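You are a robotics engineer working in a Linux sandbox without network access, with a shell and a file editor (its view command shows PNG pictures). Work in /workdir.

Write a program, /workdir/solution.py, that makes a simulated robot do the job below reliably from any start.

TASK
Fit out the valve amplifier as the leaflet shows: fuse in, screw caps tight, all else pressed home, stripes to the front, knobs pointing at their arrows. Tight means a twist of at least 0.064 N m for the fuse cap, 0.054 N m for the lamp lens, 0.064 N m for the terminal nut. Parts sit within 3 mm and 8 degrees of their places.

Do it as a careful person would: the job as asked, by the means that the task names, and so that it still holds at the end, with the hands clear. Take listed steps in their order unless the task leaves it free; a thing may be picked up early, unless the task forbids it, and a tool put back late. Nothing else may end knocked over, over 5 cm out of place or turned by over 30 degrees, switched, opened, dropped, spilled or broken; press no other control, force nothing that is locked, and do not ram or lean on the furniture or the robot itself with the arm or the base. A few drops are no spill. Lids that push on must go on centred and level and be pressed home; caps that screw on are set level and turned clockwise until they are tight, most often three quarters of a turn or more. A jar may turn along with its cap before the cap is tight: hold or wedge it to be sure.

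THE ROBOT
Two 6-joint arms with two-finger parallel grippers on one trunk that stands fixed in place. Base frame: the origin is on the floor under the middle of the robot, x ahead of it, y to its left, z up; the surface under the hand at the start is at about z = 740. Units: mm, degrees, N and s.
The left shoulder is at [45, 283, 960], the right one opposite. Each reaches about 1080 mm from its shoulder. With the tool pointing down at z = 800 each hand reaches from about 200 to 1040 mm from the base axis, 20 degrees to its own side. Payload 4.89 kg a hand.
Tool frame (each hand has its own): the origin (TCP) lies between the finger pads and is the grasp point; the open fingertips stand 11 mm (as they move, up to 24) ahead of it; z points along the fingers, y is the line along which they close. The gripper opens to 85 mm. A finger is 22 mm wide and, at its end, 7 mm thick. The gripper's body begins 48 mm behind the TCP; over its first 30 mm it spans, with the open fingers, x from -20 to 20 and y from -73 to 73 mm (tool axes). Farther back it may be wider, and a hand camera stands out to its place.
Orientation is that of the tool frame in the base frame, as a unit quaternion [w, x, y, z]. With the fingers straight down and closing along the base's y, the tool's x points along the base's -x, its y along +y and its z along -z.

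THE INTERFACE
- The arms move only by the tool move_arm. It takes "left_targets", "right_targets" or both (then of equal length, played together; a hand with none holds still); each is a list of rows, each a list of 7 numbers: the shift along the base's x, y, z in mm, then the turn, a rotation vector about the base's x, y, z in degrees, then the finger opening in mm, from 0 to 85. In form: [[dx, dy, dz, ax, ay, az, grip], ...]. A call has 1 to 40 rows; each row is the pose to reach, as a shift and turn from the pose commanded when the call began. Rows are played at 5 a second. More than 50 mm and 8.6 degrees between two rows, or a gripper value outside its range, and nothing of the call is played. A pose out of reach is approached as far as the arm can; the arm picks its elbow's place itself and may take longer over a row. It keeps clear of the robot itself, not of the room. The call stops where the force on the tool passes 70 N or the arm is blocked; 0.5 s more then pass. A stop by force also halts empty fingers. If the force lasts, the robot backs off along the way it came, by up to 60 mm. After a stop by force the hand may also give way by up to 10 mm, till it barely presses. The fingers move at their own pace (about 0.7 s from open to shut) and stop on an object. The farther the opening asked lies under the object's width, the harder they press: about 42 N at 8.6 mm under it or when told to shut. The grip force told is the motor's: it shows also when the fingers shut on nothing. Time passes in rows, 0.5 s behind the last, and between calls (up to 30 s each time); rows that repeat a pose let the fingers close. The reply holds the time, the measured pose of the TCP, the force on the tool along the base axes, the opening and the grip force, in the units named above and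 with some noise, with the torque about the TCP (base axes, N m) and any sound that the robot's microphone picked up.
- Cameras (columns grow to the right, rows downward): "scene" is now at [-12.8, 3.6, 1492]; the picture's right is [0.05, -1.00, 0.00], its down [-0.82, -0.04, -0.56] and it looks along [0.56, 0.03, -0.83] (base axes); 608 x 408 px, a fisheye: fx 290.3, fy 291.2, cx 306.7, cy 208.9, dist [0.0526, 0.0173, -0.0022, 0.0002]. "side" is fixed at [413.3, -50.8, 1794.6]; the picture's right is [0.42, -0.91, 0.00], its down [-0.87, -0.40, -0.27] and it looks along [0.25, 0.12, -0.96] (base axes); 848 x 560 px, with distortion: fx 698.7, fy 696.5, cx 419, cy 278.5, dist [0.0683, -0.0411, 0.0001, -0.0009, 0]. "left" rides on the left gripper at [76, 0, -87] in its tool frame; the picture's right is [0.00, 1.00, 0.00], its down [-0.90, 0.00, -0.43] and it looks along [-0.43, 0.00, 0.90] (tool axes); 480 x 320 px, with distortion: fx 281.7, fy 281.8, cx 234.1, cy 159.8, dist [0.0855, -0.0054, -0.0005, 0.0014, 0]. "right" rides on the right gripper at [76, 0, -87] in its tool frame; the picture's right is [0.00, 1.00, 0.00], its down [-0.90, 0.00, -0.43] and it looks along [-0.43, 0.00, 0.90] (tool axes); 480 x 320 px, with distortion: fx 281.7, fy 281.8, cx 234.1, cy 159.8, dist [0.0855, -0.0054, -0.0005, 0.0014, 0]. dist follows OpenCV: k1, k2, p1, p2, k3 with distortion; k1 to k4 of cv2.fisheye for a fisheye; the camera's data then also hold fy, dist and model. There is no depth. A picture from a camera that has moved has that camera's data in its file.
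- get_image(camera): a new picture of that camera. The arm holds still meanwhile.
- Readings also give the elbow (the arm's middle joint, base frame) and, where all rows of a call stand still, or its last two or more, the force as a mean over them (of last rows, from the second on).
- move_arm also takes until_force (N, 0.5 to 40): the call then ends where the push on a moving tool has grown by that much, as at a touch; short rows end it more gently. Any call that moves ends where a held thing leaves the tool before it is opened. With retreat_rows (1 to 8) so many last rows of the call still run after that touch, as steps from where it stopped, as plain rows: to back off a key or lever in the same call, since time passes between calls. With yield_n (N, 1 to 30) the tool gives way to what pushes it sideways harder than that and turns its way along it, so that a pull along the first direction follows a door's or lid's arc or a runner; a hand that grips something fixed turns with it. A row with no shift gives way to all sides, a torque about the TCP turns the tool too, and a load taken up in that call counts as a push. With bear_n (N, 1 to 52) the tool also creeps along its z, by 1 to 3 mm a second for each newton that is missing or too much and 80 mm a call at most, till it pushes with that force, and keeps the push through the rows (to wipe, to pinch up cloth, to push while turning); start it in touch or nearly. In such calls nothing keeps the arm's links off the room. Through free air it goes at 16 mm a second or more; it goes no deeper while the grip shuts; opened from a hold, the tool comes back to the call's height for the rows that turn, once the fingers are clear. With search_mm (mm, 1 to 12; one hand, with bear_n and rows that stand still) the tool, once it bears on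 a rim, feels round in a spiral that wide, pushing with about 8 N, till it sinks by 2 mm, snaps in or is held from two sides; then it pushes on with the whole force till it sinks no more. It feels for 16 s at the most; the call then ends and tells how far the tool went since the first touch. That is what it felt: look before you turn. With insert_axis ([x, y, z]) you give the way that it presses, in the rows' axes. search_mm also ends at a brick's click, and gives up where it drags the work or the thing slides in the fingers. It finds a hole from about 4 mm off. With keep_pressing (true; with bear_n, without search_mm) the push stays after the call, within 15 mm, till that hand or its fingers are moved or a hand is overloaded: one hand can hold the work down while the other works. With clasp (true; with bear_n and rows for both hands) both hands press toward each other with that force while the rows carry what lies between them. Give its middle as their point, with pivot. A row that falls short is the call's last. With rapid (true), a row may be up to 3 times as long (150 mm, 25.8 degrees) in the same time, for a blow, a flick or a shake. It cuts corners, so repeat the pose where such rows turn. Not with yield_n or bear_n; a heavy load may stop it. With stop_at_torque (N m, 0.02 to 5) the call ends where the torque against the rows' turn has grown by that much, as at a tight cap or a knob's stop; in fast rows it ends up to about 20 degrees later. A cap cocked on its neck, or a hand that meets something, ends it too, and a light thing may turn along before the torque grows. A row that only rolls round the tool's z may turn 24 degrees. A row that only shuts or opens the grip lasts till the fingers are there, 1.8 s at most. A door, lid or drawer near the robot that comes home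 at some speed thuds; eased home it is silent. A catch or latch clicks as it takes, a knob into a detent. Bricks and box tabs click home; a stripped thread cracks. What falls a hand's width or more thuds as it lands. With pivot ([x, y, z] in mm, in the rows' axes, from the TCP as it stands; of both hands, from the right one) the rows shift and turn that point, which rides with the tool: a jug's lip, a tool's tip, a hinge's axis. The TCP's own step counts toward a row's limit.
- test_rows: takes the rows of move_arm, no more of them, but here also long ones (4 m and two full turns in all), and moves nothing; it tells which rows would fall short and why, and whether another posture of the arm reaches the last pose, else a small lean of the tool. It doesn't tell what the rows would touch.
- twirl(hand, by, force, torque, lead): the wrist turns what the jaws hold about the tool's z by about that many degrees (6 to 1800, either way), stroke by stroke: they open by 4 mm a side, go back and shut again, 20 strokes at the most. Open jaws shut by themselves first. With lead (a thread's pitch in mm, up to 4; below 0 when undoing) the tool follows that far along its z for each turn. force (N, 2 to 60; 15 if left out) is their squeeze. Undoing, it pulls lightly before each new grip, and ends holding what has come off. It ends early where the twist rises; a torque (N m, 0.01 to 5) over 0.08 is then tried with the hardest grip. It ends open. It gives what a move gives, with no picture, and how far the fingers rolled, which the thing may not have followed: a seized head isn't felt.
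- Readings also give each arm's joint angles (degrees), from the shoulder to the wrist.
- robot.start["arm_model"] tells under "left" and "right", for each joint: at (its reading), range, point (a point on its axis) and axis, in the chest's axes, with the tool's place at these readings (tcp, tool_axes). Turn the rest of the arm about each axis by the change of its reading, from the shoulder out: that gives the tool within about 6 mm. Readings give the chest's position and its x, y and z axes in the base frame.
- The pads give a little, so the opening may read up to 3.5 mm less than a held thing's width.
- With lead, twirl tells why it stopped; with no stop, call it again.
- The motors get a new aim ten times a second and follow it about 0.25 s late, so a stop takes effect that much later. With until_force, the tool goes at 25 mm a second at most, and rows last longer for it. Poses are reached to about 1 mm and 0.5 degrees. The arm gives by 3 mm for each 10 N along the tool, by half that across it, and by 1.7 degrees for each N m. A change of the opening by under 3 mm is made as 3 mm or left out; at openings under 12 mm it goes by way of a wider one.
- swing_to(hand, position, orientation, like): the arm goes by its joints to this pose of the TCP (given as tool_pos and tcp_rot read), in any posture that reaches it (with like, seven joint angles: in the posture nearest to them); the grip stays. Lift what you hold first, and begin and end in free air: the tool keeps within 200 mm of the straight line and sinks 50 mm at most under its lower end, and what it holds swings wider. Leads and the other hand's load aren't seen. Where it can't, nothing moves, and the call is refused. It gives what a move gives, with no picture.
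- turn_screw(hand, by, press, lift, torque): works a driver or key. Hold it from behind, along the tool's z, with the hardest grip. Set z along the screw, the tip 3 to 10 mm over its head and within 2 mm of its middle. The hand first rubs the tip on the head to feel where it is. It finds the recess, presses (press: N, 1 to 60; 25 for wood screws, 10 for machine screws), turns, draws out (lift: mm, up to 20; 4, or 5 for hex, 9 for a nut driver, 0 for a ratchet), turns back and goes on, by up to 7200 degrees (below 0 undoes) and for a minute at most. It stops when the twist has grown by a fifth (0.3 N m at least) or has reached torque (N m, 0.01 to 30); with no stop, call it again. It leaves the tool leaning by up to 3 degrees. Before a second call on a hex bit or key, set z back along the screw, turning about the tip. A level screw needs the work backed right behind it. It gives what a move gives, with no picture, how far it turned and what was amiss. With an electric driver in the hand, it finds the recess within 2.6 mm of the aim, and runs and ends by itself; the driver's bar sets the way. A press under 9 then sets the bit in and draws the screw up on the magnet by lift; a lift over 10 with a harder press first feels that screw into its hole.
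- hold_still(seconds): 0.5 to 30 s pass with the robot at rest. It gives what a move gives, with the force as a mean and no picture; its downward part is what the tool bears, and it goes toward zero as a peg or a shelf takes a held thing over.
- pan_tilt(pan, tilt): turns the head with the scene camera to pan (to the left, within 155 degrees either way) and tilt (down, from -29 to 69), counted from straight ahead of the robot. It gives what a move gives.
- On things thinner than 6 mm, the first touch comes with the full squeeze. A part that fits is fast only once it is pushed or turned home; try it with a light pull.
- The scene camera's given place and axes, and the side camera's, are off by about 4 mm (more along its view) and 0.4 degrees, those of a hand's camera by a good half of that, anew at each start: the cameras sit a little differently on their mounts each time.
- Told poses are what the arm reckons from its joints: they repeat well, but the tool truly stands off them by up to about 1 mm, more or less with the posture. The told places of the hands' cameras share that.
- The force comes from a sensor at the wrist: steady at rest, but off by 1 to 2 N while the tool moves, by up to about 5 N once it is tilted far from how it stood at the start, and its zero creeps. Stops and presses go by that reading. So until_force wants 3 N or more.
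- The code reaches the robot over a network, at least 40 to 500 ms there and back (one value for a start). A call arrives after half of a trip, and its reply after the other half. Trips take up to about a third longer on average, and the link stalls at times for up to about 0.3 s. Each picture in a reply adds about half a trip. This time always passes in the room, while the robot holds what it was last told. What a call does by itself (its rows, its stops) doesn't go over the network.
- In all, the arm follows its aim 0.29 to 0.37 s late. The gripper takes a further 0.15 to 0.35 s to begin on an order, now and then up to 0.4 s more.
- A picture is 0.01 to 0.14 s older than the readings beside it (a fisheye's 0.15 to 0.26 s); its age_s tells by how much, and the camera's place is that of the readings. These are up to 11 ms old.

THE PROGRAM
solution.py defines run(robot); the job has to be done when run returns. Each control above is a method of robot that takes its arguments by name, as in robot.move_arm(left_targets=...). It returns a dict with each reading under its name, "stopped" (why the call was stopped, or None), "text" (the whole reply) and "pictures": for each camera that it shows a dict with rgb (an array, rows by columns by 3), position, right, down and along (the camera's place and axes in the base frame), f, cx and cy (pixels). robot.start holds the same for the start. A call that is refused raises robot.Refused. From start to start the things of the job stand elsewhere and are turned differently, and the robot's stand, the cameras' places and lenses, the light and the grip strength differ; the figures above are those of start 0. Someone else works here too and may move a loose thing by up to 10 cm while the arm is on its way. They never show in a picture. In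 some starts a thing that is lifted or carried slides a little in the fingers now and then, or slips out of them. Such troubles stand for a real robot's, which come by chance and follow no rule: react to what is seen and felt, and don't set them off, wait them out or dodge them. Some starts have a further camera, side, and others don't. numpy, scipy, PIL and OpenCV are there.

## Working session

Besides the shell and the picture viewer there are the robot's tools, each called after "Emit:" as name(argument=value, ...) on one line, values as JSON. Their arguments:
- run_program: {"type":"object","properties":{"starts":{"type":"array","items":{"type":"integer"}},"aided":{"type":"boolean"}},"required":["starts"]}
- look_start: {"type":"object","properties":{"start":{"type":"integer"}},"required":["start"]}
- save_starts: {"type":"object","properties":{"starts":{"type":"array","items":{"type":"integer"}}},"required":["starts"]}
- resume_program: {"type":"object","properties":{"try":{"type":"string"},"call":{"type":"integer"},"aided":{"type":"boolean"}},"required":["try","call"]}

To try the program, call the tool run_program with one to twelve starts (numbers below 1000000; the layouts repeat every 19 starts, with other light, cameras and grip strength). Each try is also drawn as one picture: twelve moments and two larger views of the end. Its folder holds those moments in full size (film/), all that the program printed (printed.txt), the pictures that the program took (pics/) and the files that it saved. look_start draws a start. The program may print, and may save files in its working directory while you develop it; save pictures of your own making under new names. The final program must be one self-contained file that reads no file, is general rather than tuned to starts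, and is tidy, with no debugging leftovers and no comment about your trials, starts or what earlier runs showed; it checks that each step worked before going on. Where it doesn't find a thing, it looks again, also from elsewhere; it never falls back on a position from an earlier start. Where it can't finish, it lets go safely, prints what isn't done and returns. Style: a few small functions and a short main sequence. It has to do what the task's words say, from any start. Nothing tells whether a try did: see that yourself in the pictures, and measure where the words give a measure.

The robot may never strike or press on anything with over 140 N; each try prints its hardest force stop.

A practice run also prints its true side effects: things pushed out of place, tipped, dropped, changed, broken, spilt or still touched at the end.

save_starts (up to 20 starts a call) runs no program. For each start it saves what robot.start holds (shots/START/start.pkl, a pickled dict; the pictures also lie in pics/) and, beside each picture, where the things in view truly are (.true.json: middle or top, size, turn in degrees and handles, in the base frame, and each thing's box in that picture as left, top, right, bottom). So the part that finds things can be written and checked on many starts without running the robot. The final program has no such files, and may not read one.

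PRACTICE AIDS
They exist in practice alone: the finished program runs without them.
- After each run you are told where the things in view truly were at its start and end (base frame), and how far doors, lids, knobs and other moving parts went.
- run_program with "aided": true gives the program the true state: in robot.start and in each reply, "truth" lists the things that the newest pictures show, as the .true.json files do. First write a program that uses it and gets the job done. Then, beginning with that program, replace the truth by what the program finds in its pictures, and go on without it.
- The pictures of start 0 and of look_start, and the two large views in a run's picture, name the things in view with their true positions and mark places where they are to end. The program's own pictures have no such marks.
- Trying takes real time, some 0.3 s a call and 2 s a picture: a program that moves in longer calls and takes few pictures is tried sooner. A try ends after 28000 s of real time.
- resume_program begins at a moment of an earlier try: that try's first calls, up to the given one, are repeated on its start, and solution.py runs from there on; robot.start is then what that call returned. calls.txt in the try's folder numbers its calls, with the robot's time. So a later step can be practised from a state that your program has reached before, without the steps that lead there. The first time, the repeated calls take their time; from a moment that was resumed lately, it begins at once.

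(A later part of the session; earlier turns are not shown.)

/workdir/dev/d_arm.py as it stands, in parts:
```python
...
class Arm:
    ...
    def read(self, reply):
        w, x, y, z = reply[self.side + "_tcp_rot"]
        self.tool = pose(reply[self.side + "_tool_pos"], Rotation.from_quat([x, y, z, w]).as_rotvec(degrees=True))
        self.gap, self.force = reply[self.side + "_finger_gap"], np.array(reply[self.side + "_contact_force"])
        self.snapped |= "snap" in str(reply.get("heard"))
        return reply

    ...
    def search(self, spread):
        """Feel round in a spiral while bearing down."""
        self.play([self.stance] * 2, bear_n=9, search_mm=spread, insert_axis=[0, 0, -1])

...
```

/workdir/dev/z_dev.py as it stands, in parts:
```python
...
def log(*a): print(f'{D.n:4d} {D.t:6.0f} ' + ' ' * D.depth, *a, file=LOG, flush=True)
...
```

```bash
cd /workdir; grep -v "merit\|end_shade" runs/031_start126/log.txt | cut -c1-200 | grep -n -B26 -A2 "TROUBLE" | head -70; cat dev/t60.py; cd dev; python t60.py | tail -60
```

```text
299- 726   2047   take_hold left [679.2 100.5 844.6  88.7   0. ] w20 o34 c6.0 to [683.6 101.2 790.3]
300- 728   2054    refit -> driver valve [677.7 102.5 818.5] S-91 q0.43 | err [-0.3  5.5 -0.5] dyaw -54 tilt 13 n58
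301- 732   2063   install 
302- 735   2066    refit_chassis -> [-0.2  0.  -0.2] 0.1 q0.84 n84 err [0.7 0.2] HELD driver valve [683.4 101.7 840.8] S-91 q0.00 | err [ 0.4  5.7 -0.2] dyaw -53 tilt 12 gap 20.4
303- 737   2070    sink -> 15.5 F9 [683.7 101.1 851.1  88.4   0.2] [0.1, -0.7, 0.5]
304- 740   2075    is_caught -> False 0.3 [ 0.1 -0.5 -1. ] [-0.2 -0.8 -1.1]
305- 741   2079    search l [684.2, 99.2, 845.0] [0.2, -1.9, 0.6]  it sank and bears again, or is held from two sides [[1.7, -1.9, -5.8]]
306- 744   2084    is_caught -> False 0.5 [ 0.1 -2.6 -0.5] [-0.3 -0.8 -0.9]
307- 747   2090    sink -> 9.7 F9 [683.4  98.3 845.3  88.7  -0.5] [0.7, -4.6, 0.3]
308- 750   2095    is_caught -> False 1.5 [ 2.4 -6.2  0.1] [ 0.9 -4.5 -1. ]
309- 751   2112    search l [685.3, 99.9, 844.1] [1.4, 2.3, 6.1]  [[0.3, 0.4, -0.9]]
310- 754   2117    is_caught -> True 5.1 [1.8 0.8 4. ] [-3.4 -0.1  5.6]
311- 755   2120    sink -> 8.5 F18 [684.6  99.2 844.1  85.1   0.1] [-0.4, -1.3, 1.5]
312- 758   2125    is_caught -> False 1.7 [ 0.6  0.2 -0.6] [-1.1  0.3 -0.6]
313- 761   2131    sink -> 8.6 F9 [683.7 100.8 844.2  95.5   0.2] [-0.2, -0.7, 0.4]
314- 764   2136    is_caught -> False 0.7 [ 0.1 -0.6 -1.1] [-0.6 -0.6 -1.4]
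315- 765   2154    search l [682.8, 103.2, 843.7] [1.2, -10.0, 7.4]  [[-0.7, 2.5, -0.5]]
316- 768   2158    is_caught -> True 6.4 [ 7.1 -9.7  4.2] [ 0.5 -7.9  4.4]
317- 769   2161    sink -> 7.8 F18 [683.1 104.3 843.4  96.2  -1.2] [0.5, -1.9, -0.4]
318- 772   2166    is_caught -> False 0.7 [ 0.4 -2.5 -0.3] [-0.4 -1.1 -1.2]
319- 775   2172    sink -> 8.1 F9 [683.2 101.3 843.7  81.8   0.2] [-0.2, -0.6, 0.8]
320- 778   2177    is_caught -> False 0.3 [ 0.3  0.7 -0.9] [-0.2 -0.7 -0.6]
321- 779   2194    search l [683.9, 105.2, 843.1] [-2.3, -8.7, 7.7]  [[0.6, 3.6, -0.7]]
322- 780   2198    sink -> 7.0 F18 [683.5 106.6 842.6  81.7  -2.5] [0.9, -5.2, 0.1]
323- 782   2202   press 
324- 785   2210    sink -> -16.8 F25 [684.1 101.3 847.4  74.9   0. ] [-0.2, -0.5, -0.5]
325: 786   2212  TROUBLE the driver valve is not in its seat ['run', 'fill_all', 'fill', 'is_home']
326- 786   2212  last reply: t: 2211.7 left_tool_pos: [683.5, 101.5, 886.1] left_tcp_rot: [0.0, -0.608, 0.794, 0.002] left_contact_force: [-0.1, -0.3, -1.1] left_moment: [0.01, 0.01, 0.0] left_finger_gap:
327- 786   2212  let_go 
--
416-1043   2798    sink -> 9.3 F25 [682.2  43.6 873.2  15.2   0.2] [0.7, 0.2, 2.2]
417-1044   2799   press 
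418-1046   2805    sink -> 8.6 F36 [683.2  43.8 872.5  15.1  -0.2] [0.3, 0.5, 2.7]
419-1047   2806   is_home -> False driver valve [681.6  42.9 818.1] S-1 q0.38 | err [ -0.4  -0.1 -22.9] dyaw -35 tilt 1
420-1047   2806   take_hold right [681.6  42.9 844.2 283.8   0. ] w20 o34 c6.0 to [681.8  43.  790. ]
421-1050   2813    refit -> driver valve [679.1  39.2 818.1] S-1 q0.37 | err [ 1.1 -0.8 -1.9] dyaw -32 tilt 10 n58
422-1050   2813   take_hold right [679.1  39.2 844.2  43.8   0. ] w20 o34 c6.0 to [681.8  43.  790. ]
423-1053   2820    refit -> driver valve [676.7  39.6 818.1] S-1 q0.49 | err [-1.3 -0.4 -1.9] dyaw -32 tilt 10 n56
424-1057   2829   install 
425-1059   2830    refit_chassis -> [-0.3 -0.  -1.1] 0.2 q0.86 n75 err [ 0.2 -0.1] HELD driver valve [681.9  43.6 840.3] S-1 q0.38 | err [-0.1 -0.4 -2.7] dyaw -31 tilt 4 gap 20.1
426-1061   2836    sink -> 9.0 F9 [681.6  42.2 845.6  43.6  -0.3] [1.0, 0.5, 0.5]
427-1064   2840    is_caught -> False 0.8 [ 0.9 -0.2 -0.4] [0.7 0.7 0. ]
428-1065   2858    search r [684.5, 41.6, 844.9] [1.5, 4.6, 8.9]  [[2.9, -0.5, -0.7]]
429-1068   2863    is_caught -> True 4.9 [2.9 1.2 6.6] [-2.9  2.4  7.5]
430-1069   2866    sink -> 8.1 F18 [684.3  39.4 844.7  43.7   0. ] [0.9, 0.5, 2.4]
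431-1072   2870    is_caught -> False 2.8 [ 1.3  0.  -0.3] [-0.9  1.8 -0.2]
432-1075   2877    sink -> 8.4 F9 [681.5  42.2 845.   43.7  -0. ] [1.4, -0.1, 1.0]
433-1078   2882    is_caught -> False 0.6 [ 1.5  0.2 -0.6] [ 1.   0.6 -0.2]
434-1079   2899    search r [679.1, 47.1, 844.3] [-1.7, -3.2, 9.3]  [[-2.5, 5.0, -0.4]]
435-1082   2904    is_caught -> True 7.2 [ 1.5 -5.3  7.2] [-1.6  1.7  7.8]
436-1083   2907    sink -> 7.9 F18 [681.   46.8 844.5  44.4   0. ] [1.4, -0.2, 3.2]
437-1086   2912    is_caught -> True 6.7 [ 4.6 -5.3  2.6] [ 0.9  0.5 -0.5]
438-1088   2915   press 
439-1092   2923    sink -> 8.6 F25 [682.7  43.6 872.5  44.9   0.8] [1.6, 0.6, 1.8]
440-1093   2924   press 
441-1094   2930    sink -> -22.0 F36 [681.7  43.6 841.9  44.9   0.1] [0.4, 0.7, -0.2]
442:1095   2932  TROUBLE the driver valve is not in its seat ['run', 'fill_all', 'fill', 'is_home']
443-1095   2932  last reply: t: 2931.9 left_tool_pos: [279.6, 640.2, 1080.2] left_tcp_rot: [-0.002, -0.172, 0.985, -0.001] left_contact_force: [-0.3, -0.3, -0.7] left_moment: [0.01, -0.01, 0.05] left_fing
444-1095   2932  let_go 
445-1096   2934  survey 
446-1150   3017  survey -> chassis [685.4  72. ] -91.3 rack [650.7 300.1] 0.0 cloud 54096 can 525,-92L 0.50*0.61; can 764,-155L 0.41*0.55; driver valve 710,13 0.29*0.28
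447-1150   3017  fill =========== 11 driver valve real 2393 cpu 149
448-1150   3017   take_hold right [709.8  13.4 836.  345.    0. ] w20 o34 c10.0 to [681.8  43.  790. ]
449-1154   3032    refit -> driver valve [711.9  15.5 810. ] S0 q0.29 | err [12.9 -8.5  5. ] dyaw 179 tilt 102 n56
450:1158   3040  TROUBLE the fingers did not close on the driver valve ['run', 'fill_all', 'fill', 'advance', 'take_hold']
451-1158   3040  last reply: t: 3040.4 left_tool_pos: [279.5, 640.0, 1080.5] left_tcp_rot: [0.001, -0.175, 0.985, 0.002] left_contact_force: [-0.4, -0.2, -0.9] left_moment: [0.03, 0.0, 0.05] left_finger_g
452-1158   3040  let_go 
453-1159   3042  survey 
454-1212   3124  survey -> chassis [685.3  72.1] -91.4 rack [650.8 300.2] 0.0 cloud 54096 driver valve 712,16 0.29*0.28; can 525,-93L 0.50*0.57; can 764,-154L 0.42*0.51
455-1212   3124  fill =========== 11 driver valve real 2446 cpu 154
import re,glob
for f in sorted(glob.glob('/workdir/runs/02[5-9]_start*/log.txt')+glob.glob('/workdir/runs/03*_start*/log.txt')):
    L=open(f).read().split('\n'); kind=''
    for i,l in enumerate(L):
        if m:=re.search(r'HELD ([a-z ]+) \[.*?(err \[(.*?)\] dyaw (\S+) tilt (\S+))? gap',l): kind=f'{m[1]} {m[3]} {m[4]}'; 
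        if 'set_down [' in l: kind='rack'
        if 'is_caught -> True' in l and 'sink' in L[i-1] and 'F18' not in L[i-1]:
            print(f[14:-8],kind,'|',L[i-1].split('sink ->')[1].split('[')[0],'['+L[i-1].split('[')[-1],'|',l.split('True')[1],'|',' '.join(x.split('->')[-1][:12] for x in L[i+1:i+5]))
025_start38 driver valve -0.6  0.8 -0.  1 |  9.4 F9  [-1.5, -0.4, 2.1] |  8.2 [-4.9 -5.   2.4] [-1.7  2.6  0.5] |  618   1549   -0.0 F18 [6  620   1552   0.2 F25 [64
025_start40 screening can -0.8  0.5 -0.2 89 |  5.3 F5  [-0.3, 0.1, -0.6] |  3.4 [ 0.9 -1.8  0.3] [-1.   1.2 -0.3] |  573   1387   -0.6 F18 [6  575   1390   0.2 F25 [68
025_start41 fuse cap -0.6 -1.4 -0.2 91 |  6.4 F5  [-1.2, -0.9, -0.1] |  3.4 [ 0.8 -1.2  0.5] [-2.6 -1.   1.3] |  203    363   204    376   205    377   0.6 F4 [ 57
025_start41 output valve  0.2 -0.2  9.1 0 |  15.5 F9  [0.4, -0.2, -3.9] |  6.9 [ 4.1 -5.   0. ] [-1.2 -0.5  3.8] |  894   2020   8.5 F18 [63  896   2023   -0.2 F25 [6
025_start46 knob  0.5 -1.3  0.1 -2 |  8.3 F5  [0.3, -0.3, -1.1] |  3.1 [-0.5 -3.4  0.9] [ 0.4 -0.3 -0.2] |  273    947   -1.4 F18 [6  275    949   0.1 F25 [66
025_start56 knob  0.6 -0.4 -0.7 0 |  9.8 F5  [-0.4, 0.0, -0.3] |  5.3 [-0.8 -2.6  0.5] [-0.2  2.7  0.8] |  301    931   -0.4 F18 [7  303    933   0.4 F25 [71
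025_start56 knob  0.3  1.1 -1.1 -0 |  10.4 F5  [-0.5, 0.3, 0.2] |  4.2 [ 0.1 -0.4  0.5] [-4.3  0.7  1. ] |  331    978   -0.3 F18 [7  333    981   0.5 F25 [75
025_start56 screening can -0.5  0.4 -0.3 85 |  4.8 F5  [-0.8, 0.2, -0.3] |  3.9 [-4.  -1.   0.6] [ 0.1  0.1 -0.7] |  0.7 F18 [71  638   1563   641   1570   -0.2 F25 [7
027_start42 knob  1.   0.1 -0.6 2 |  9.1 F5  [0.1, 0.1, -0.8] |  3.7 [-2.3 -2.5  0.7] [ 0.8  0.3 -0.5] |  454   1494   -1.4 F18 [5  456   1498   0.3 F25 [57
027_start43 output valve -0.4 -0.5 -0.1 1 |  11.5 F9  [0.8, -0.4, 0.5] |  3.1 [ 0.8 -0.7  1.5] [2.5 1.9 0.1] |  7.0 F18 [68  840   2026   843   2034   -0.2 F25 [6
027_start47 knob -0.5 -0.1  0.  -0 |  7.3 F5  [0.9, -1.3, -2.0] |  9.4 [-0.6 -7.2 -4.8] [ 5.3  0.5 -3.3] |  409   1202   -0.3 F18 [5  411   1204   1.2 F25 [57
027_start47 output valve -1.2 -0.2 -0.  1 |  9.0 F9  [-0.8, -0.9, -7.6] |  3.5 [-4.7 -2.6 -3. ] [-2.8  0.3 -3. ] |  817   1948   1.2 F18 [48  819   1952   0.1 F25 [47
027_start49 screening can  0.5 -1.7  0.1 73 |  5.2 F5  [0.4, -0.2, -0.8] |  4.4 [ 3.1 -1.2 -0.1] [-1.   0.4 -0.1] |  1.5 F18 [70  749   2055   752   2063   -0.5 F25 [7
027_start50 knob -0.1 -0.6 -0.9 -1 |  10.1 F5  [0.2, -0.9, 1.6] |  3.8 [-1.8 -1.4  1.3] [ 1.9 -0.4  1.7] |  9.6 F18 [62  False 3.0 [  0.7 F5 [624  416   1310 
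027_start50 output valve 0.1 0.1 0.  0 |  9.1 F9  [-0.7, -0.1, -5.7] |  5.4 [ 0.1 -2.4  0.1] [-2.1  2.6  1.9] |  814   2152   1.3 F18 [68  816   2155   0.2 F25 [68
027_start55 capacitor -0.5  0.4 -0.5 -1 |  8.9 F9  [0.2, 0.5, 0.6] |  5.9 [-1.  -1.7  0.9] [1.6 4.1 0.4] |  526   1480   -0.4 F18 [7  528   1483   0.2 F25 [79
027_start55 output valve 0.3 0.  4.3 -0 |  11.3 F9  [0.9, -0.2, -5.0] |  6.5 [ 2.6 -3.  -0.7] [-1.4  2.2  1.8] |  770   1970   4.3 F18 [73  772   1975   0.2 F25 [73
027_start59 knob  0.2 -0.5 -0.3 1 |  9.4 F5  [1.2, -0.2, 0.6] |  6.7 [-2.4 -5.1 -1.2] [1.5 0.5 1.8] |  443   1448   -0.5 F18 [   445   1451   1.1 F25 [ 6
027_start59 output valve -0.4  0.1 -0.4 1 |  10.3 F9  [-0.7, -0.6, 0.4] |  5.1 [ 1.7 -3.6  0.1] [-0.6  1.   1. ] |  3.9 F18 [ 6  837   2328   840   2337   0.2 F25 [ 6
027_start72 capacitor  0.5 -0.1  3.7 -0 |  8.8 F9  [0.3, 0.2, -0.9] |  8.8 [ 5.3  1.1 -2.6] [-1.5 -4.5 -0.1] |  837   2048   3.2 F18 [57  839   2052   0.4 F25 [57
028_start63 knob -0.1 -0.  -0.3 1 |  9.4 F5  [0.0, 1.2, 1.1] |  4.8 [-1.8 -1.9  1.4] [0.4 2.5 1.3] |  449   1364   -0.9 F18 [7  451   1366   -1.5 F25 [7
028_start67 knob  0.5  0.4 -0.2 -2 |  9.4 F5  [0.1, 0.9, 0.6] |  3.1 [1.7 0.8 0.7] [-1.2 -0.4  1.1] |  554   1526   -1.1 F18 [5  556   1528   0.6 F25 [57
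028_start69 rectifier -1.1  0.5  4.9 0 |  10.7 F9  [-0.2, 0.1, -3.9] |  5.8 [ 0.3 -2.7 -0.3] [-3.9  1.3  2. ] |  889   2210   4.6 F18 [74  892   2215   -0.1 F25 [7
028_start69 output valve -1.1  0.8  9.9 -0 |  17.4 F9  [-0.5, -0.5, -5.0] |  5.5 [-1.3 -2.3 -4.6] [ 1.9  2.3 -0.8] |  937   2301   10.2 F18 [6  939   2304   0.1 F25 [68
028_start71 knob  0.6 -0.5 -3.1 -2 |  -3.4 F5  [-0.7, -0.5, 1.2] |  8.5 [-5.9 -0.2  0. ] [ 2.5 -1.2  0.3] |  -3.4 F18 [7  True 8.9 [-  423   1286   426   1293 
028_start76 knob  0.3 -0.1 -0.7 -0 |  9.5 F5  [-0.6, 1.6, -0.5] |  4.1 [1.4 0.  0.5] [-2.2  2.   0.6] |  484   1405   -0.9 F18 [5  486   1407   0.2 F25 [57
028_start78 capacitor -0.   0.3  3.4 0 |  8.5 F9  [0.3, 0.8, -0.4] |  7.4 [-3.3 -2.3 -1.4] [ 1.5  3.4 -2.1] |  516   1507   3.0 F18 [74  518   1510   0.1 F25 [74
028_start78 capacitor -0.2  0.5  6.1 -1 |  12.5 F9  [1.6, 0.4, -0.2] |  10.4 [-3.6 -2.6 -1.1] [ 3.3  5.2 -2.5] |  597   1671   6.9 F18 [ 7  599   1674   0.1 F25 [ 7
028_start78 rectifier 0.4 0.3 4.1 -0 |  11.9 F9  [0.3, -0.5, -4.8] |  6.1 [ 2.4 -4.  -0.1] [-2.2  0.   1.5] |  782   2037   4.7 F18 [ 7  784   2040   0.3 F25 [ 7
028_start91 screening can -0.2  0.3  0.6 79 |  5.7 F5  [0.5, 0.5, -1.1] |  3.0 [-2.7 -1.1  0.7] [ 0.7  1.  -0.6] |  850   2189   0.2 F18 [64  852   2192   -0.4 F25 [6
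028_start91 rectifier -1.1  1.1  3.2 -0 |  10.1 F9  [0.7, 0.7, -4.7] |  7.3 [1.  5.2 0.2] [-4.6  0.5  2.4] |  876   2233   3.3 F18 [62  879   2238   -0.3 F25 [6
029_start110 knob  0.3 -0.4 -0.7 -1 |  8.8 F5  [0.5, 0.4, -0.1] |  3.1 [ 1.6 -2.6  1. ] [-0.1  0.   0.9] |  417   1276   -1.5 F18 [5  419   1280   0.8 F25 [57
029_start110 screening can -0.8 -0.4  0.2 90 |  4.8 F5  [-0.1, -1.2, 0.2] |  3.7 [-0.8 -4.   1.2] [ 0.3 -0.3  0.4] |  1.2 F18 [58  741   1923   744   1931   0.6 F25 [58
029_start77 driver valve  1.2 -0.3  0.1 0 |  7.5 F9  [-0.3, -1.1, 1.4] |  5.9 [-2.5 -5.3  1.5] [-0.7  0.3  2.1] |  679   1901   -0.5 F18 [6  681   1904   -0.2 F25 [6
029_start79 driver valve  0.3 -0.9 -0.6 -0 |  8.2 F9  [-0.8, -1.4, 3.0] |  9.0 [-4.8  2.   2.6] [ 3.4 -2.3  1.8] |  624   1730   -0.2 F18 [   626   1733   -0.2 F25 [ 
029_start79 rack |  11.8 F5  [0.8, 0.2, 0.8] |  2.9 [-2.3 -1.4 -0.6] [ 1.  -0.4 -1.1] |  986   2532   chassis [63 1042   2608  1042   2608 
029_start83 knob -0.2 -0.4 -0.7 0 |  10.6 F5  [-0.2, 0.6, -0.1] |  4.7 [-0.4  0.2  1. ] [-4.1 -2.7  1.1] |  1.4 F18 [62  499   1478   502   1485   -0.6 F25 [6
029_start83 knob  0.  -0.8  0.3 0 |  9.4 F5  [-0.3, 0.3, 0.3] |  4.9 [ 0.2  0.3 -0.3] [-4.2 -2.2  1.4] |  527   1532   -0.6 F18 [6  529   1535   -0.6 F25 [6
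029_start84 knob  0.1  0.2 -0.9 -0 |  9.4 F5  [-0.6, -1.0, 0.3] |  3.9 [-1.8 -4.7  0.5] [-0.7 -0.9 -0.9] |  -0.1 F18 [6  432   1245   435   1252   -0.1 F25 [6
029_start84 output valve  0.1  0.2 -0.4 1 |  11.8 F9  [-0.5, 0.4, 0.1] |  4.6 [-0.5 -1.5 -0.7] [ 0.8  3.4 -0.8] |  4.6 F18 [56  874   2112   877   2119   0.3 F25 [56
029_start87 screening can  0.2 -0.6  0.1 89 |  4.5 F5  [0.3, 0.1, -0.8] |  4.3 [-2.1 -2.2  0.4] [0.6 1.2 0.1] |  0.7 F18 [70  797   2013   800   2021   -0.3 F25 [7
029_start93 knob  0.3 -0.7 -1.3 -2 |  8.8 F5  [0.4, 0.1, -0.3] |  3.0 [-0.8 -2.5  0. ] [ 0.8  0.2 -0.5] |  460   1312   -1.7 F18 [6  462   1315   0.5 F25 [67
030_start115 knob  0.4 -0.8 -0.6 -0 |  9.8 F5  [0.3, 2.4, 1.3] |  4.8 [-3.2  0.   1.2] [1.2 2.2 0.8] |  516   1444   -0.6 F18 [5  518   1446   0.3 F25 [57
030_start116 output valve -0.3  0.9 -0.4 1 |  12.4 F9  [-0.6, 0.5, 2.0] |  4.0 [ 0.3 -1.2  0.9] [2.4 2.2 1.9] |  6.9 F18 [ 6  950   2307   953   2315   -0.3 F25 [ 
030_start117 screening can  1.1  0.3 -0.5 88 |  5.3 F5  [0.3, -0.3, -0.9] |  3.9 [-2.1 -3.   0. ] [ 0.5 -0.1 -0.2] |  704   1852   0.2 F18 [63  706   1854   0.3 F25 [63
030_start117 output valve  1.1  0.4 -0.1 2 |  10.9 F9  [-0.1, -0.4, -0.8] |  5.5 [ 0.9 -2.9 -0.7] [-0.5  2.7 -0.9] |  4.5 F18 [63  823   2102   826   2110   0.2 F25 [63
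030_start118 rectifier -0.1  0.7  2.9 0 |  10.1 F9  [-0.1, -0.4, -4.6] |  7.3 [ 0.3 -4.8 -0.5] [-3.   2.3  2.1] |  733   2288   3.0 F18 [69  735   2292   -0.1 F25 [6
030_start120 knob -0.1  1.3 -0.8 -0 |  8.2 F5  [0.8, 0.9, -0.4] |  7.1 [ 4.8 -2.5 -1.8] [-0.6  2.9  1.3] |  496   1353   -1.5 F18 [7  498   1356   0.4 F25 [79
030_start120 output valve  0.3  1.  -0.5 -3 |  13.1 F9  [-1.1, -0.7, 1.8] |  4.5 [-3.9  1.   1.9] [ 0.  -1.4  0.6] |  13.2 F18 [   True 4.2 [-  940   2235   5.8 F25 [ 6
030_start122 screening can  0.2 -0.5  0.1 92 |  5.1 F5  [-0.2, -0.1, 0.6] |  3.5 [1.5 0.5 1.8] [-1.9 -0.5  1.3] |  1.1 F18 [67  804   2080   807   2087   0.2 F25 [67
031_start128 capacitor 0.3 0.7 5.8 0 |  9.7 F9  [-0.4, -0.3, 0.3] |  7.1 [-4.8  2.3 -0.2] [ 1.9 -0.6 -1.6] |  542   1597   5.1 F18 [ 6  544   1600   -0.1 F25 [ 
031_start129 knob -0.5 -0.3 -0.5 -4 |  9.5 F5  [-0.1, 0.0, 0.4] |  5.6 [-4.4 -3.6  1.7] [ 0.2 -0.3  0.8] |  510   1525   -1.0 F18 [6  512   1527   0.6 F25 [65
031_start129 output valve  0.8 -0.1  0.4 1 |  10.6 F9  [1.3, 0.5, 0.8] |  3.5 [ 3.7 -1.2  2.1] [0.7 0.5 0.6] |  6.8 F18 [70  890   2368   893   2377   0.1 F25 [70
031_start131 knob  0.3  0.7 -0.1 -1 |  8.6 F5  [0.9, 0.4, -0.9] |  8.1 [ 7.1 -1.  -3.2] [-0.3  2.6 -0.7] |  460   1357   -0.8 F18 [6  462   1360   0.4 F25 [67
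031_start131 capacitor -0.1  0.  18.3 -0 |  23.3 F9  [-0.1, 0.6, -0.8] |  7.1 [-2.3 -3.9 -3.1] [ 2.   1.8 -1.2] |  521   1482   18.3 F18 [7  523   1485   0.3 F25 [79
031_start131 capacitor -0.3  0.  16.5 -0 |  22.0 F9  [0.8, 0.4, -0.6] |  6.2 [-1.2 -2.4 -2.4] [ 3.3  1.8 -3.6] |  576   1590   16.4 F18 [7  578   1593   0.2 F25 [79
031_start131 driver valve 0.  0.1 2.8 0 |  8.0 F9  [0.5, 0.6, -2.1] |  7.8 [ 2.6 -3.6  0.5] [-2.9  3.   2.1] |  600   1637   2.4 F18 [73  602   1639   0.1 F25 [73
031_start131 rectifier -0.8 -0.3  0.7 0 |  9.8 F9  [-0.3, 1.1, 0.0] |  6.7 [-5.2  0.1 -0.3] [ 0.3  4.1 -0.4] |  805   2050   0.7 F18 [79  807   2054   0.3 F25 [79
031_start132 rectifier -0.6  0.8  1.8 1 |  10.1 F9  [0.4, -0.7, -5.4] |  5.4 [ 0.8 -2.3 -0.5] [-4.7 -0.7  0.9] |  705   2043   3.4 F18 [73  708   2048   -0.2 F25 [7
031_start135 knob  0.   0.3 -0.2 -0 |  9.2 F5  [-0.8, 0.8, 0.8] |  4.3 [ 0.7 -0.7  0.3] [-3.1  1.6  0.6] |  462   1464   -1.3 F18 [   464   1467   0.8 F25 [ 6
```

```bash
cd /workdir; python - <<'E'
import re,glob,collections
D=collections.defaultdict(list)
for f in sorted(glob.glob('/workdir/runs/02[7-9]_start*/log.txt')+glob.glob('/workdir/runs/03*_start*/log.txt')):
    L=open(f).read().split('\n')
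    for i,l in enumerate(L):
        if m:=re.search(r'HELD ([a-z ]+) \[',l):
            s=''
            for x in L[i+1:i+40]:
                if 'press' in x or 'twirl' in x or 'TROUBLE' in x: break
                if 'snap' in x: s+='S '
                elif k:=re.search(r'sink -> (\S+) F(\d+)',x): s+=f'{k[1]}{"!" if k[2]=="18" else ""} '
                elif 'is_caught' in x: s+='c' if 'True' in x else 'n'
                elif 'search' in x: s+='@%s '%x.split(',')[-1].strip(' ]')
            D[m[1]].append(s.strip())
for k in ('driver valve',):
    print(k,' | '.join(sorted(D[k])))
for k in D:
    if k!='driver valve': print(k,' | '.join(sorted(x for x in D[k] if '@' in x)))
E
grep -v "merit\|end_shade" runs/031_start126/log.txt | cut -c1-200 | sed -n 268,300p
```

```text
driver valve 10.1 n@-3.2 S 0.6! | 10.5 n@-0.2 n10.3 n@-0.8 c9.0! n9.9 n@-2.0 c7.9! c | 10.6 n@-0.3 c10.2! n10.4 n@-0.9 n14.9 n@-5.2 c9.2! n9.5 n@-0.8 c8.8! c | 10.9 n@-3.5 S 1.7! | 11.9 n@-3.3 S 1.8! | 15.5 n@-5.8 n9.7 n@-0.9 c8.5! n8.6 n@-0.5 c7.8! n8.1 n@-0.7 7.0! | 16.9 n@-6.9 n17.1 n@-6.9 n17.1 n@-6.9 n17.2 n@-6.6 c10.1! c | 4.0 S -1.7! | 4.2 S -1.0! | 4.3 S -1.4! | 4.4 S -0.6! | 4.4 S -0.9! | 4.4 S -1.3! | 4.5 S -0.9! | 4.5 S -1.4! | 4.7 S -0.3! | 4.7 S -0.7! | 4.8 S -0.1! | 4.9 S -0.2! | 4.9 S -0.5! | 4.9 S -0.5! | 5.0 S -0.2! | 5.0 S -0.4! | 5.0 S -0.6! | 5.0 S 0.1! | 5.1 S -0.0! | 5.1 S -0.2! | 5.1 S -0.3! | 5.1 S 0.0! | 5.2 S -0.5! | 5.2 S -0.7! | 5.2 S 0.0! | 5.3 S -0.2! | 5.3 S -0.3! | 5.3 S -0.3! | 5.3 S -0.7! | 5.3 S 0.3! | 5.3 S 1.4! | 5.4 S -0.0! | 5.4 S -0.4! | 5.4 S 0.0! | 5.4 S 0.0! | 5.4 S 0.2! | 5.4 S 0.2! | 5.4 S 0.3! | 5.4 S 0.5! | 5.4 S 1.2! | 5.5 S -0.2! | 5.5 S 0.1! | 5.5 S 0.1! | 5.5 S 0.2! | 5.5 S 0.4! | 5.6 S 0.1! | 5.6 S 0.1! | 5.6 S 0.1! | 5.6 S 0.2! | 5.6 S 0.2! | 5.6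 S 0.4! | 5.6 S 0.5! | 5.6 S 0.9! | 5.7 S -0.8! | 5.7 S 0.1! | 5.7 S 0.2! | 5.7 S 0.2! | 5.7 S 0.3! | 5.7 S 0.3! | 5.7 S 0.6! | 5.8 S 0.3! | 5.8 S 0.6! | 5.8 S 1.5! | 5.9 S -0.2! | 5.9 S -0.2! | 5.9 S 0.0! | 5.9 S 0.1! | 5.9 S 0.2! | 5.9 S 0.4! | 5.9 S 0.5! | 5.9 S 0.8! | 5.9 S 1.0! | 5.9 S 1.1! | 5.9 S 1.1! | 6.0 S 0.2! | 6.1 S -0.2! | 6.1 S 0.2! | 6.1 S 0.6! | 6.1 S 0.7! | 6.2 4.3! | 6.2 S -0.0! | 6.2 S 0.7! | 6.2 S 0.7! | 6.3 S -0.5! | 6.4 S 0.4! | 6.5 S 0.3! | 6.5 S 0.8! | 6.7 S 0.5! | 7.0 S 0.7! | 7.0 S 0.9! | 7.1 5.0! | 7.1 S 1.3! | 7.4 S 1.9! | 7.5 cS -0.5! | 8.0 cS 2.4! | 8.2 cS -0.2! | 8.8 n@-0.2 c8.6! c | 9.0 n@-0.7 c8.1! n8.4 n@-0.4 c7.9! c | 9.3 n@-2.7 S -0.5! | 9.7 n@-0.2 c9.5! n9.3 n@-0.8 c8.6! c | 9.8 n@-3.1 S -0.2! | 9.9 n@-2.9 S -0.1! | 9.9 n@-3.2 S 0.8!
fuse 
fuse cap 5.9 n@-5.1 | 8.2 n@0.0
lamp lens 5.2 n@-3.9 | 5.5 n@-0.1 | 6.3 n@0.1 | 7.4 n@-0.1
black nut 10.1 n@-6.7 | 10.2 n@-7.0 | 10.5 n@-6.7 | 10.6 n@-0.1 | 11.2 n@-0.3 | 11.3 n@-0.5 | 11.6 n@-0.5 | 11.6 n@-6.9 | 11.7 n@0.0 | 11.9 n@-7.1 | 12.0 n@0.0 | 12.1 n@-6.6 | 12.3 n@-0.1 | 12.3 n@0.0 | 12.6 n@-0.1 | 13.1 n@-6.7
red nut 10.7 n@0.0 | 11.2 n@-0.2 | 11.3 n@-6.6 | 11.4 n@0.0 | 11.8 n@-6.8 | 12.0 n@0.0 | 12.1 n@-6.3 | 12.6 n@-6.9 | 12.9 n@-6.8 | 13.1 n@-6.5 | 13.2 n@0.0
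knob 10.1 n@-10.7 S -1.8! | 10.1 n@-9.2 S -0.0! | 10.1 n@0.2 S -0.8! | 10.2 n@-9.6 S -0.3! | 10.3 n@0.1 S -0.3! | 10.4 n@-9.9 S -1.2! | 10.5 n@-9.6 S -0.2! | 10.5 n@0.2 S -0.0! | 10.6 n@-9.4 S -0.3! | 10.7 n@0.0 S -1.1! | 10.9 n@0.2 S 0.7! | 11.1 n@-9.3 S 0.5! | 11.1 n@-9.4 S 0.6! | 11.1 n@-9.7 S -0.2! | 11.2 n@-9.8 S 0.2! | 11.3 n@-10.7 S 0.1! | 11.8 n@-9.8 S 0.6! | 12.5 n@-10.2 S 1.0! | 15.9 n@-5.5 c10.3! c | 17.6 n@-9.1 n13.7 n@-7.4 c1.2! | 8.0 n@-9.4 S -1.9! | 8.4 n@0.1 -0.5! | 8.5 n@0.2 S -1.4! | 8.5 n@0.2 S -1.6! | 8.6 n@-9.4 S -2.0! | 8.7 n@-9.3 S -1.5! | 8.8 n@-8.9 S -2.0! | 8.8 n@0.1 S -1.4! | 9.0 n@-9.6 S -1.8! | 9.0 n@0.0 S -1.6! | 9.0 n@0.1 S -1.6! | 9.0 n@0.2 S -1.5! | 9.1 n@-9.2 S -1.6! | 9.1 n@-9.6 S -1.9! | 9.1 n@-9.7 S -1.4! | 9.1 n@0.0 S -1.7! | 9.1 n@0.1 S -1.5! | 9.1 n@0.2 S -1.2! | 9.1 n@0.2 S -1.3! | 9.2 n@-9.5 S -1.6! | 9.2 n@-9.5 S -1.7! | 9.2 n@-9.6 S -1.1! | 9.2 n@0.0 S -1.2! | 9.2 n@0.1 S -0.8! | 9.2 n@0.1 S -1.3! | 9.3 n@-10.5 S -2.8! | 9.3 n@0.1 S -1.6! | 9.3 n@0.2 S -1.2! | 9.5 n@-9.4 S -1.2! | 9.5 n@0.2 S -1.2! | 9.6 n@-9.4 S -1.4! | 9.6 n@-9.5 S -0.7! | 9.6 n@-9.5 S -1.4! | 9.6 n@-9.6 S -1.2! | 9.6 n@-9.7 S -1.2! | 9.7 n@-9.7 S -1.4! | 9.7 n@0.1 S -0.4! | 9.7 n@0.2 S -0.5! | 9.8 n@-9.3 S -1.0! | 9.8 n@0.2 S -0.4!
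capacitor 10.0 n@-3.5 S 0.2! | 10.1 n@-5.7 3.7! | 10.3 n@-5.1 S 0.1! | 10.4 n@-5.1 S -0.2! | 12.1 n@-5.8 S 1.5! | 9.4 n@-5.3 3.2! | 9.8 n@-5.3 3.1! | 9.9 n@-5.4 S 0.6!
screening can 4.4 n@-0.2 S -3.3! | 48.6 n@0.1 n48.6 n@-0.1 c36.5! n | 5.1 n@-0.1 S -0.5! | 5.5 n@-0.3 S -3.1! | 5.5 n@0.0 S -0.5! | 5.6 n@-4.2 S -0.3! | 5.6 n@0.2 S 0.0! | 5.6 n@0.3 S -0.1! | 5.8 n@-0.4 S -0.8! | 50.3 n@0.0 n50.1 n@0.5 c24.8! n | 6.0 n@0.2 S 0.7! | 6.1 n@0.2 S -0.2! | 6.1 n@0.2 S 0.8! | 6.2 n@0.2 S -4.5! | 6.2 n@0.2 S 0.6! | 6.3 n@0.2 S 0.4! | 6.3 n@0.3 S 0.8! | 6.4 n@0.3 S 0.8! | 6.5 n@0.1 S -0.1! | 6.9 n@-0.5 S -7.4!
rectifier 
output valve 12.6 n@-0.5 c11.7! n13.2 n@-3.4 n10.6 n@-2.8 7.2! | 18.0 n@-7.7 c8.0! | 21.0 n@-1.9 c19.1! n20.4 n@-2.4 c16.2! n17.9 n@-3.1 c12.9! n14.2 n@-0.8 c13.4! n
 659   1916   take_hold left [680.  101.7 846.1  -1.3   0. ] w20 o34 c6.0 to [683.6 101.2 790.3]
 661   1920    refit -> driver valve [676.5 101.  820. ] S-1 q0.37 | err [-9.5 -1.   0. ] dyaw -61 tilt 7 n56
 661   1920   take_hold left [676.5 101.  846.1  -1.3   0. ] w20 o34 c6.0 to [683.6 101.2 790.3]
 663   1924    refit -> driver valve [676.4 101.7 820. ] S-1 q0.34 | err [-9.6 -0.3  0. ] dyaw -61 tilt 7 n56
 666   1931   install 
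 670   1936    refit_chassis -> [ 0.1 -0.1 -0.5] 0.0 q0.80 n112 err [1.  0.1] HELD driver valve [684.1 101.1 840.5] S-91 q0.00 | err [ 1.1 12.1 -0.5] dyaw -61 tilt 1 gap 20.1
 672   1941    sink -> 16.9 F9 [684.2 101.1 852.2 -91.3   0.2] [0.4, -0.9, 1.0]
 675   1946    is_caught -> False -0.1 [ 0.2 -0.4 -0.7] [ 0.1 -0.8 -1. ]
 676   1950    search l [685.7, 100.0, 845.4] [0.0, -1.2, 0.3]  it sank and bears again, or is held from two sides [[1.3, -1.1, -6.9]]
 679   1955    is_caught -> False 2.3 [-0.4 -0.7 -1.2] [ 1.9 -2.8 -0.7]
 682   1960    sink -> 17.1 F9 [684.4 101.  852.4 -91.5   0.2] [-0.2, -0.8, 0.7]
 685   1965    is_caught -> False -0.2 [ 0.1 -0.4 -0.5] [-0.1 -0.4 -0.5]
 686   1970    search l [685.3, 99.9, 845.2] [0.3, -1.1, 0.3]  it sank and bears again, or is held from two sides [[1.5, -1.0, -6.9]]
 689   1974    is_caught -> False 1.7 [-0.3 -0.9 -1.1] [ 1.3 -3.3 -0.7]
 692   1980    sink -> 17.1 F9 [683.8 100.5 852.4 -84.3  -0.1] [0.3, -1.1, 0.9]
 695   1984    is_caught -> False 0.3 [-0.4 -0.7 -1.2] [-0.1 -0.9 -1.1]
 696   1989    search l [684.4, 99.5, 845.2] [0.7, -1.8, 0.2]  it sank and bears again, or is held from two sides [[0.4, -1.4, -6.9]]
 699   1994    is_caught -> False 0.7 [ 0.1 -0.7 -0.9] [ 1.  -3.  -0.5]
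 702   1999    sink -> 17.2 F9 [683.9 101.1 852.5 -98.3  -0.1] [-0.3, -0.5, 0.6]
 705   2004    is_caught -> False 0.2 [-0.3 -0.7 -0.9] [-0.1 -0.8 -1.1]
 706   2009    search l [682.2, 101.5, 845.4] [-0.7, -1.8, 0.3]  it sank and bears again, or is held from two sides [[-1.6, 0.1, -6.6]]
 709   2014    is_caught -> True 4.0 [-4.1 -1.6 -1.9] [ 0.1 -0.8 -0.9]
 710   2017    sink -> 10.1 F18 [682.1 101.4 845.4 -98.4   1.4] [-0.6, -0.6, 0.2]
 713   2021    is_caught -> True 4.7 [-4.7 -0.3  0.3] [ 0.  -0.6 -0.6]
 715   2024   press 
 718   2032    sink -> 9.2 F25 [ 684.2  101.9  873.4 -104.7   -0.5] [-0.1, -0.6, 2.0]
 719   2033   press 
 721   2039    sink -> 8.7 F36 [ 684.4  100.7  872.9 -105.2   -0.3] [-0.3, -0.5, 2.3]
 722   2040   is_home -> False driver valve [683.7 101.2 818.5] S-91 q0.00 | err [  0.7  12.2 -22.5] dyaw -61 tilt 1
 722   2040   take_hold left [683.7 101.2 844.6 -46.3   0. ] w20 o34 c6.0 to [683.6 101.2 790.3]
 726   2047    refit -> driver valve [679.2 100.5 818.5] S-91 q0.38 | err [ 1.2  3.5 -0.5] dyaw -54 tilt 13 n56
 726   2047   take_hold left [679.2 100.5 844.6  88.7   0. ] w20 o34 c6.0 to [683.6 101.2 790.3]
 728   2054    refit -> driver valve [677.7 102.5 818.5] S-91 q0.43 | err [-0.3  5.5 -0.5] dyaw -54 tilt 13 n58
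```

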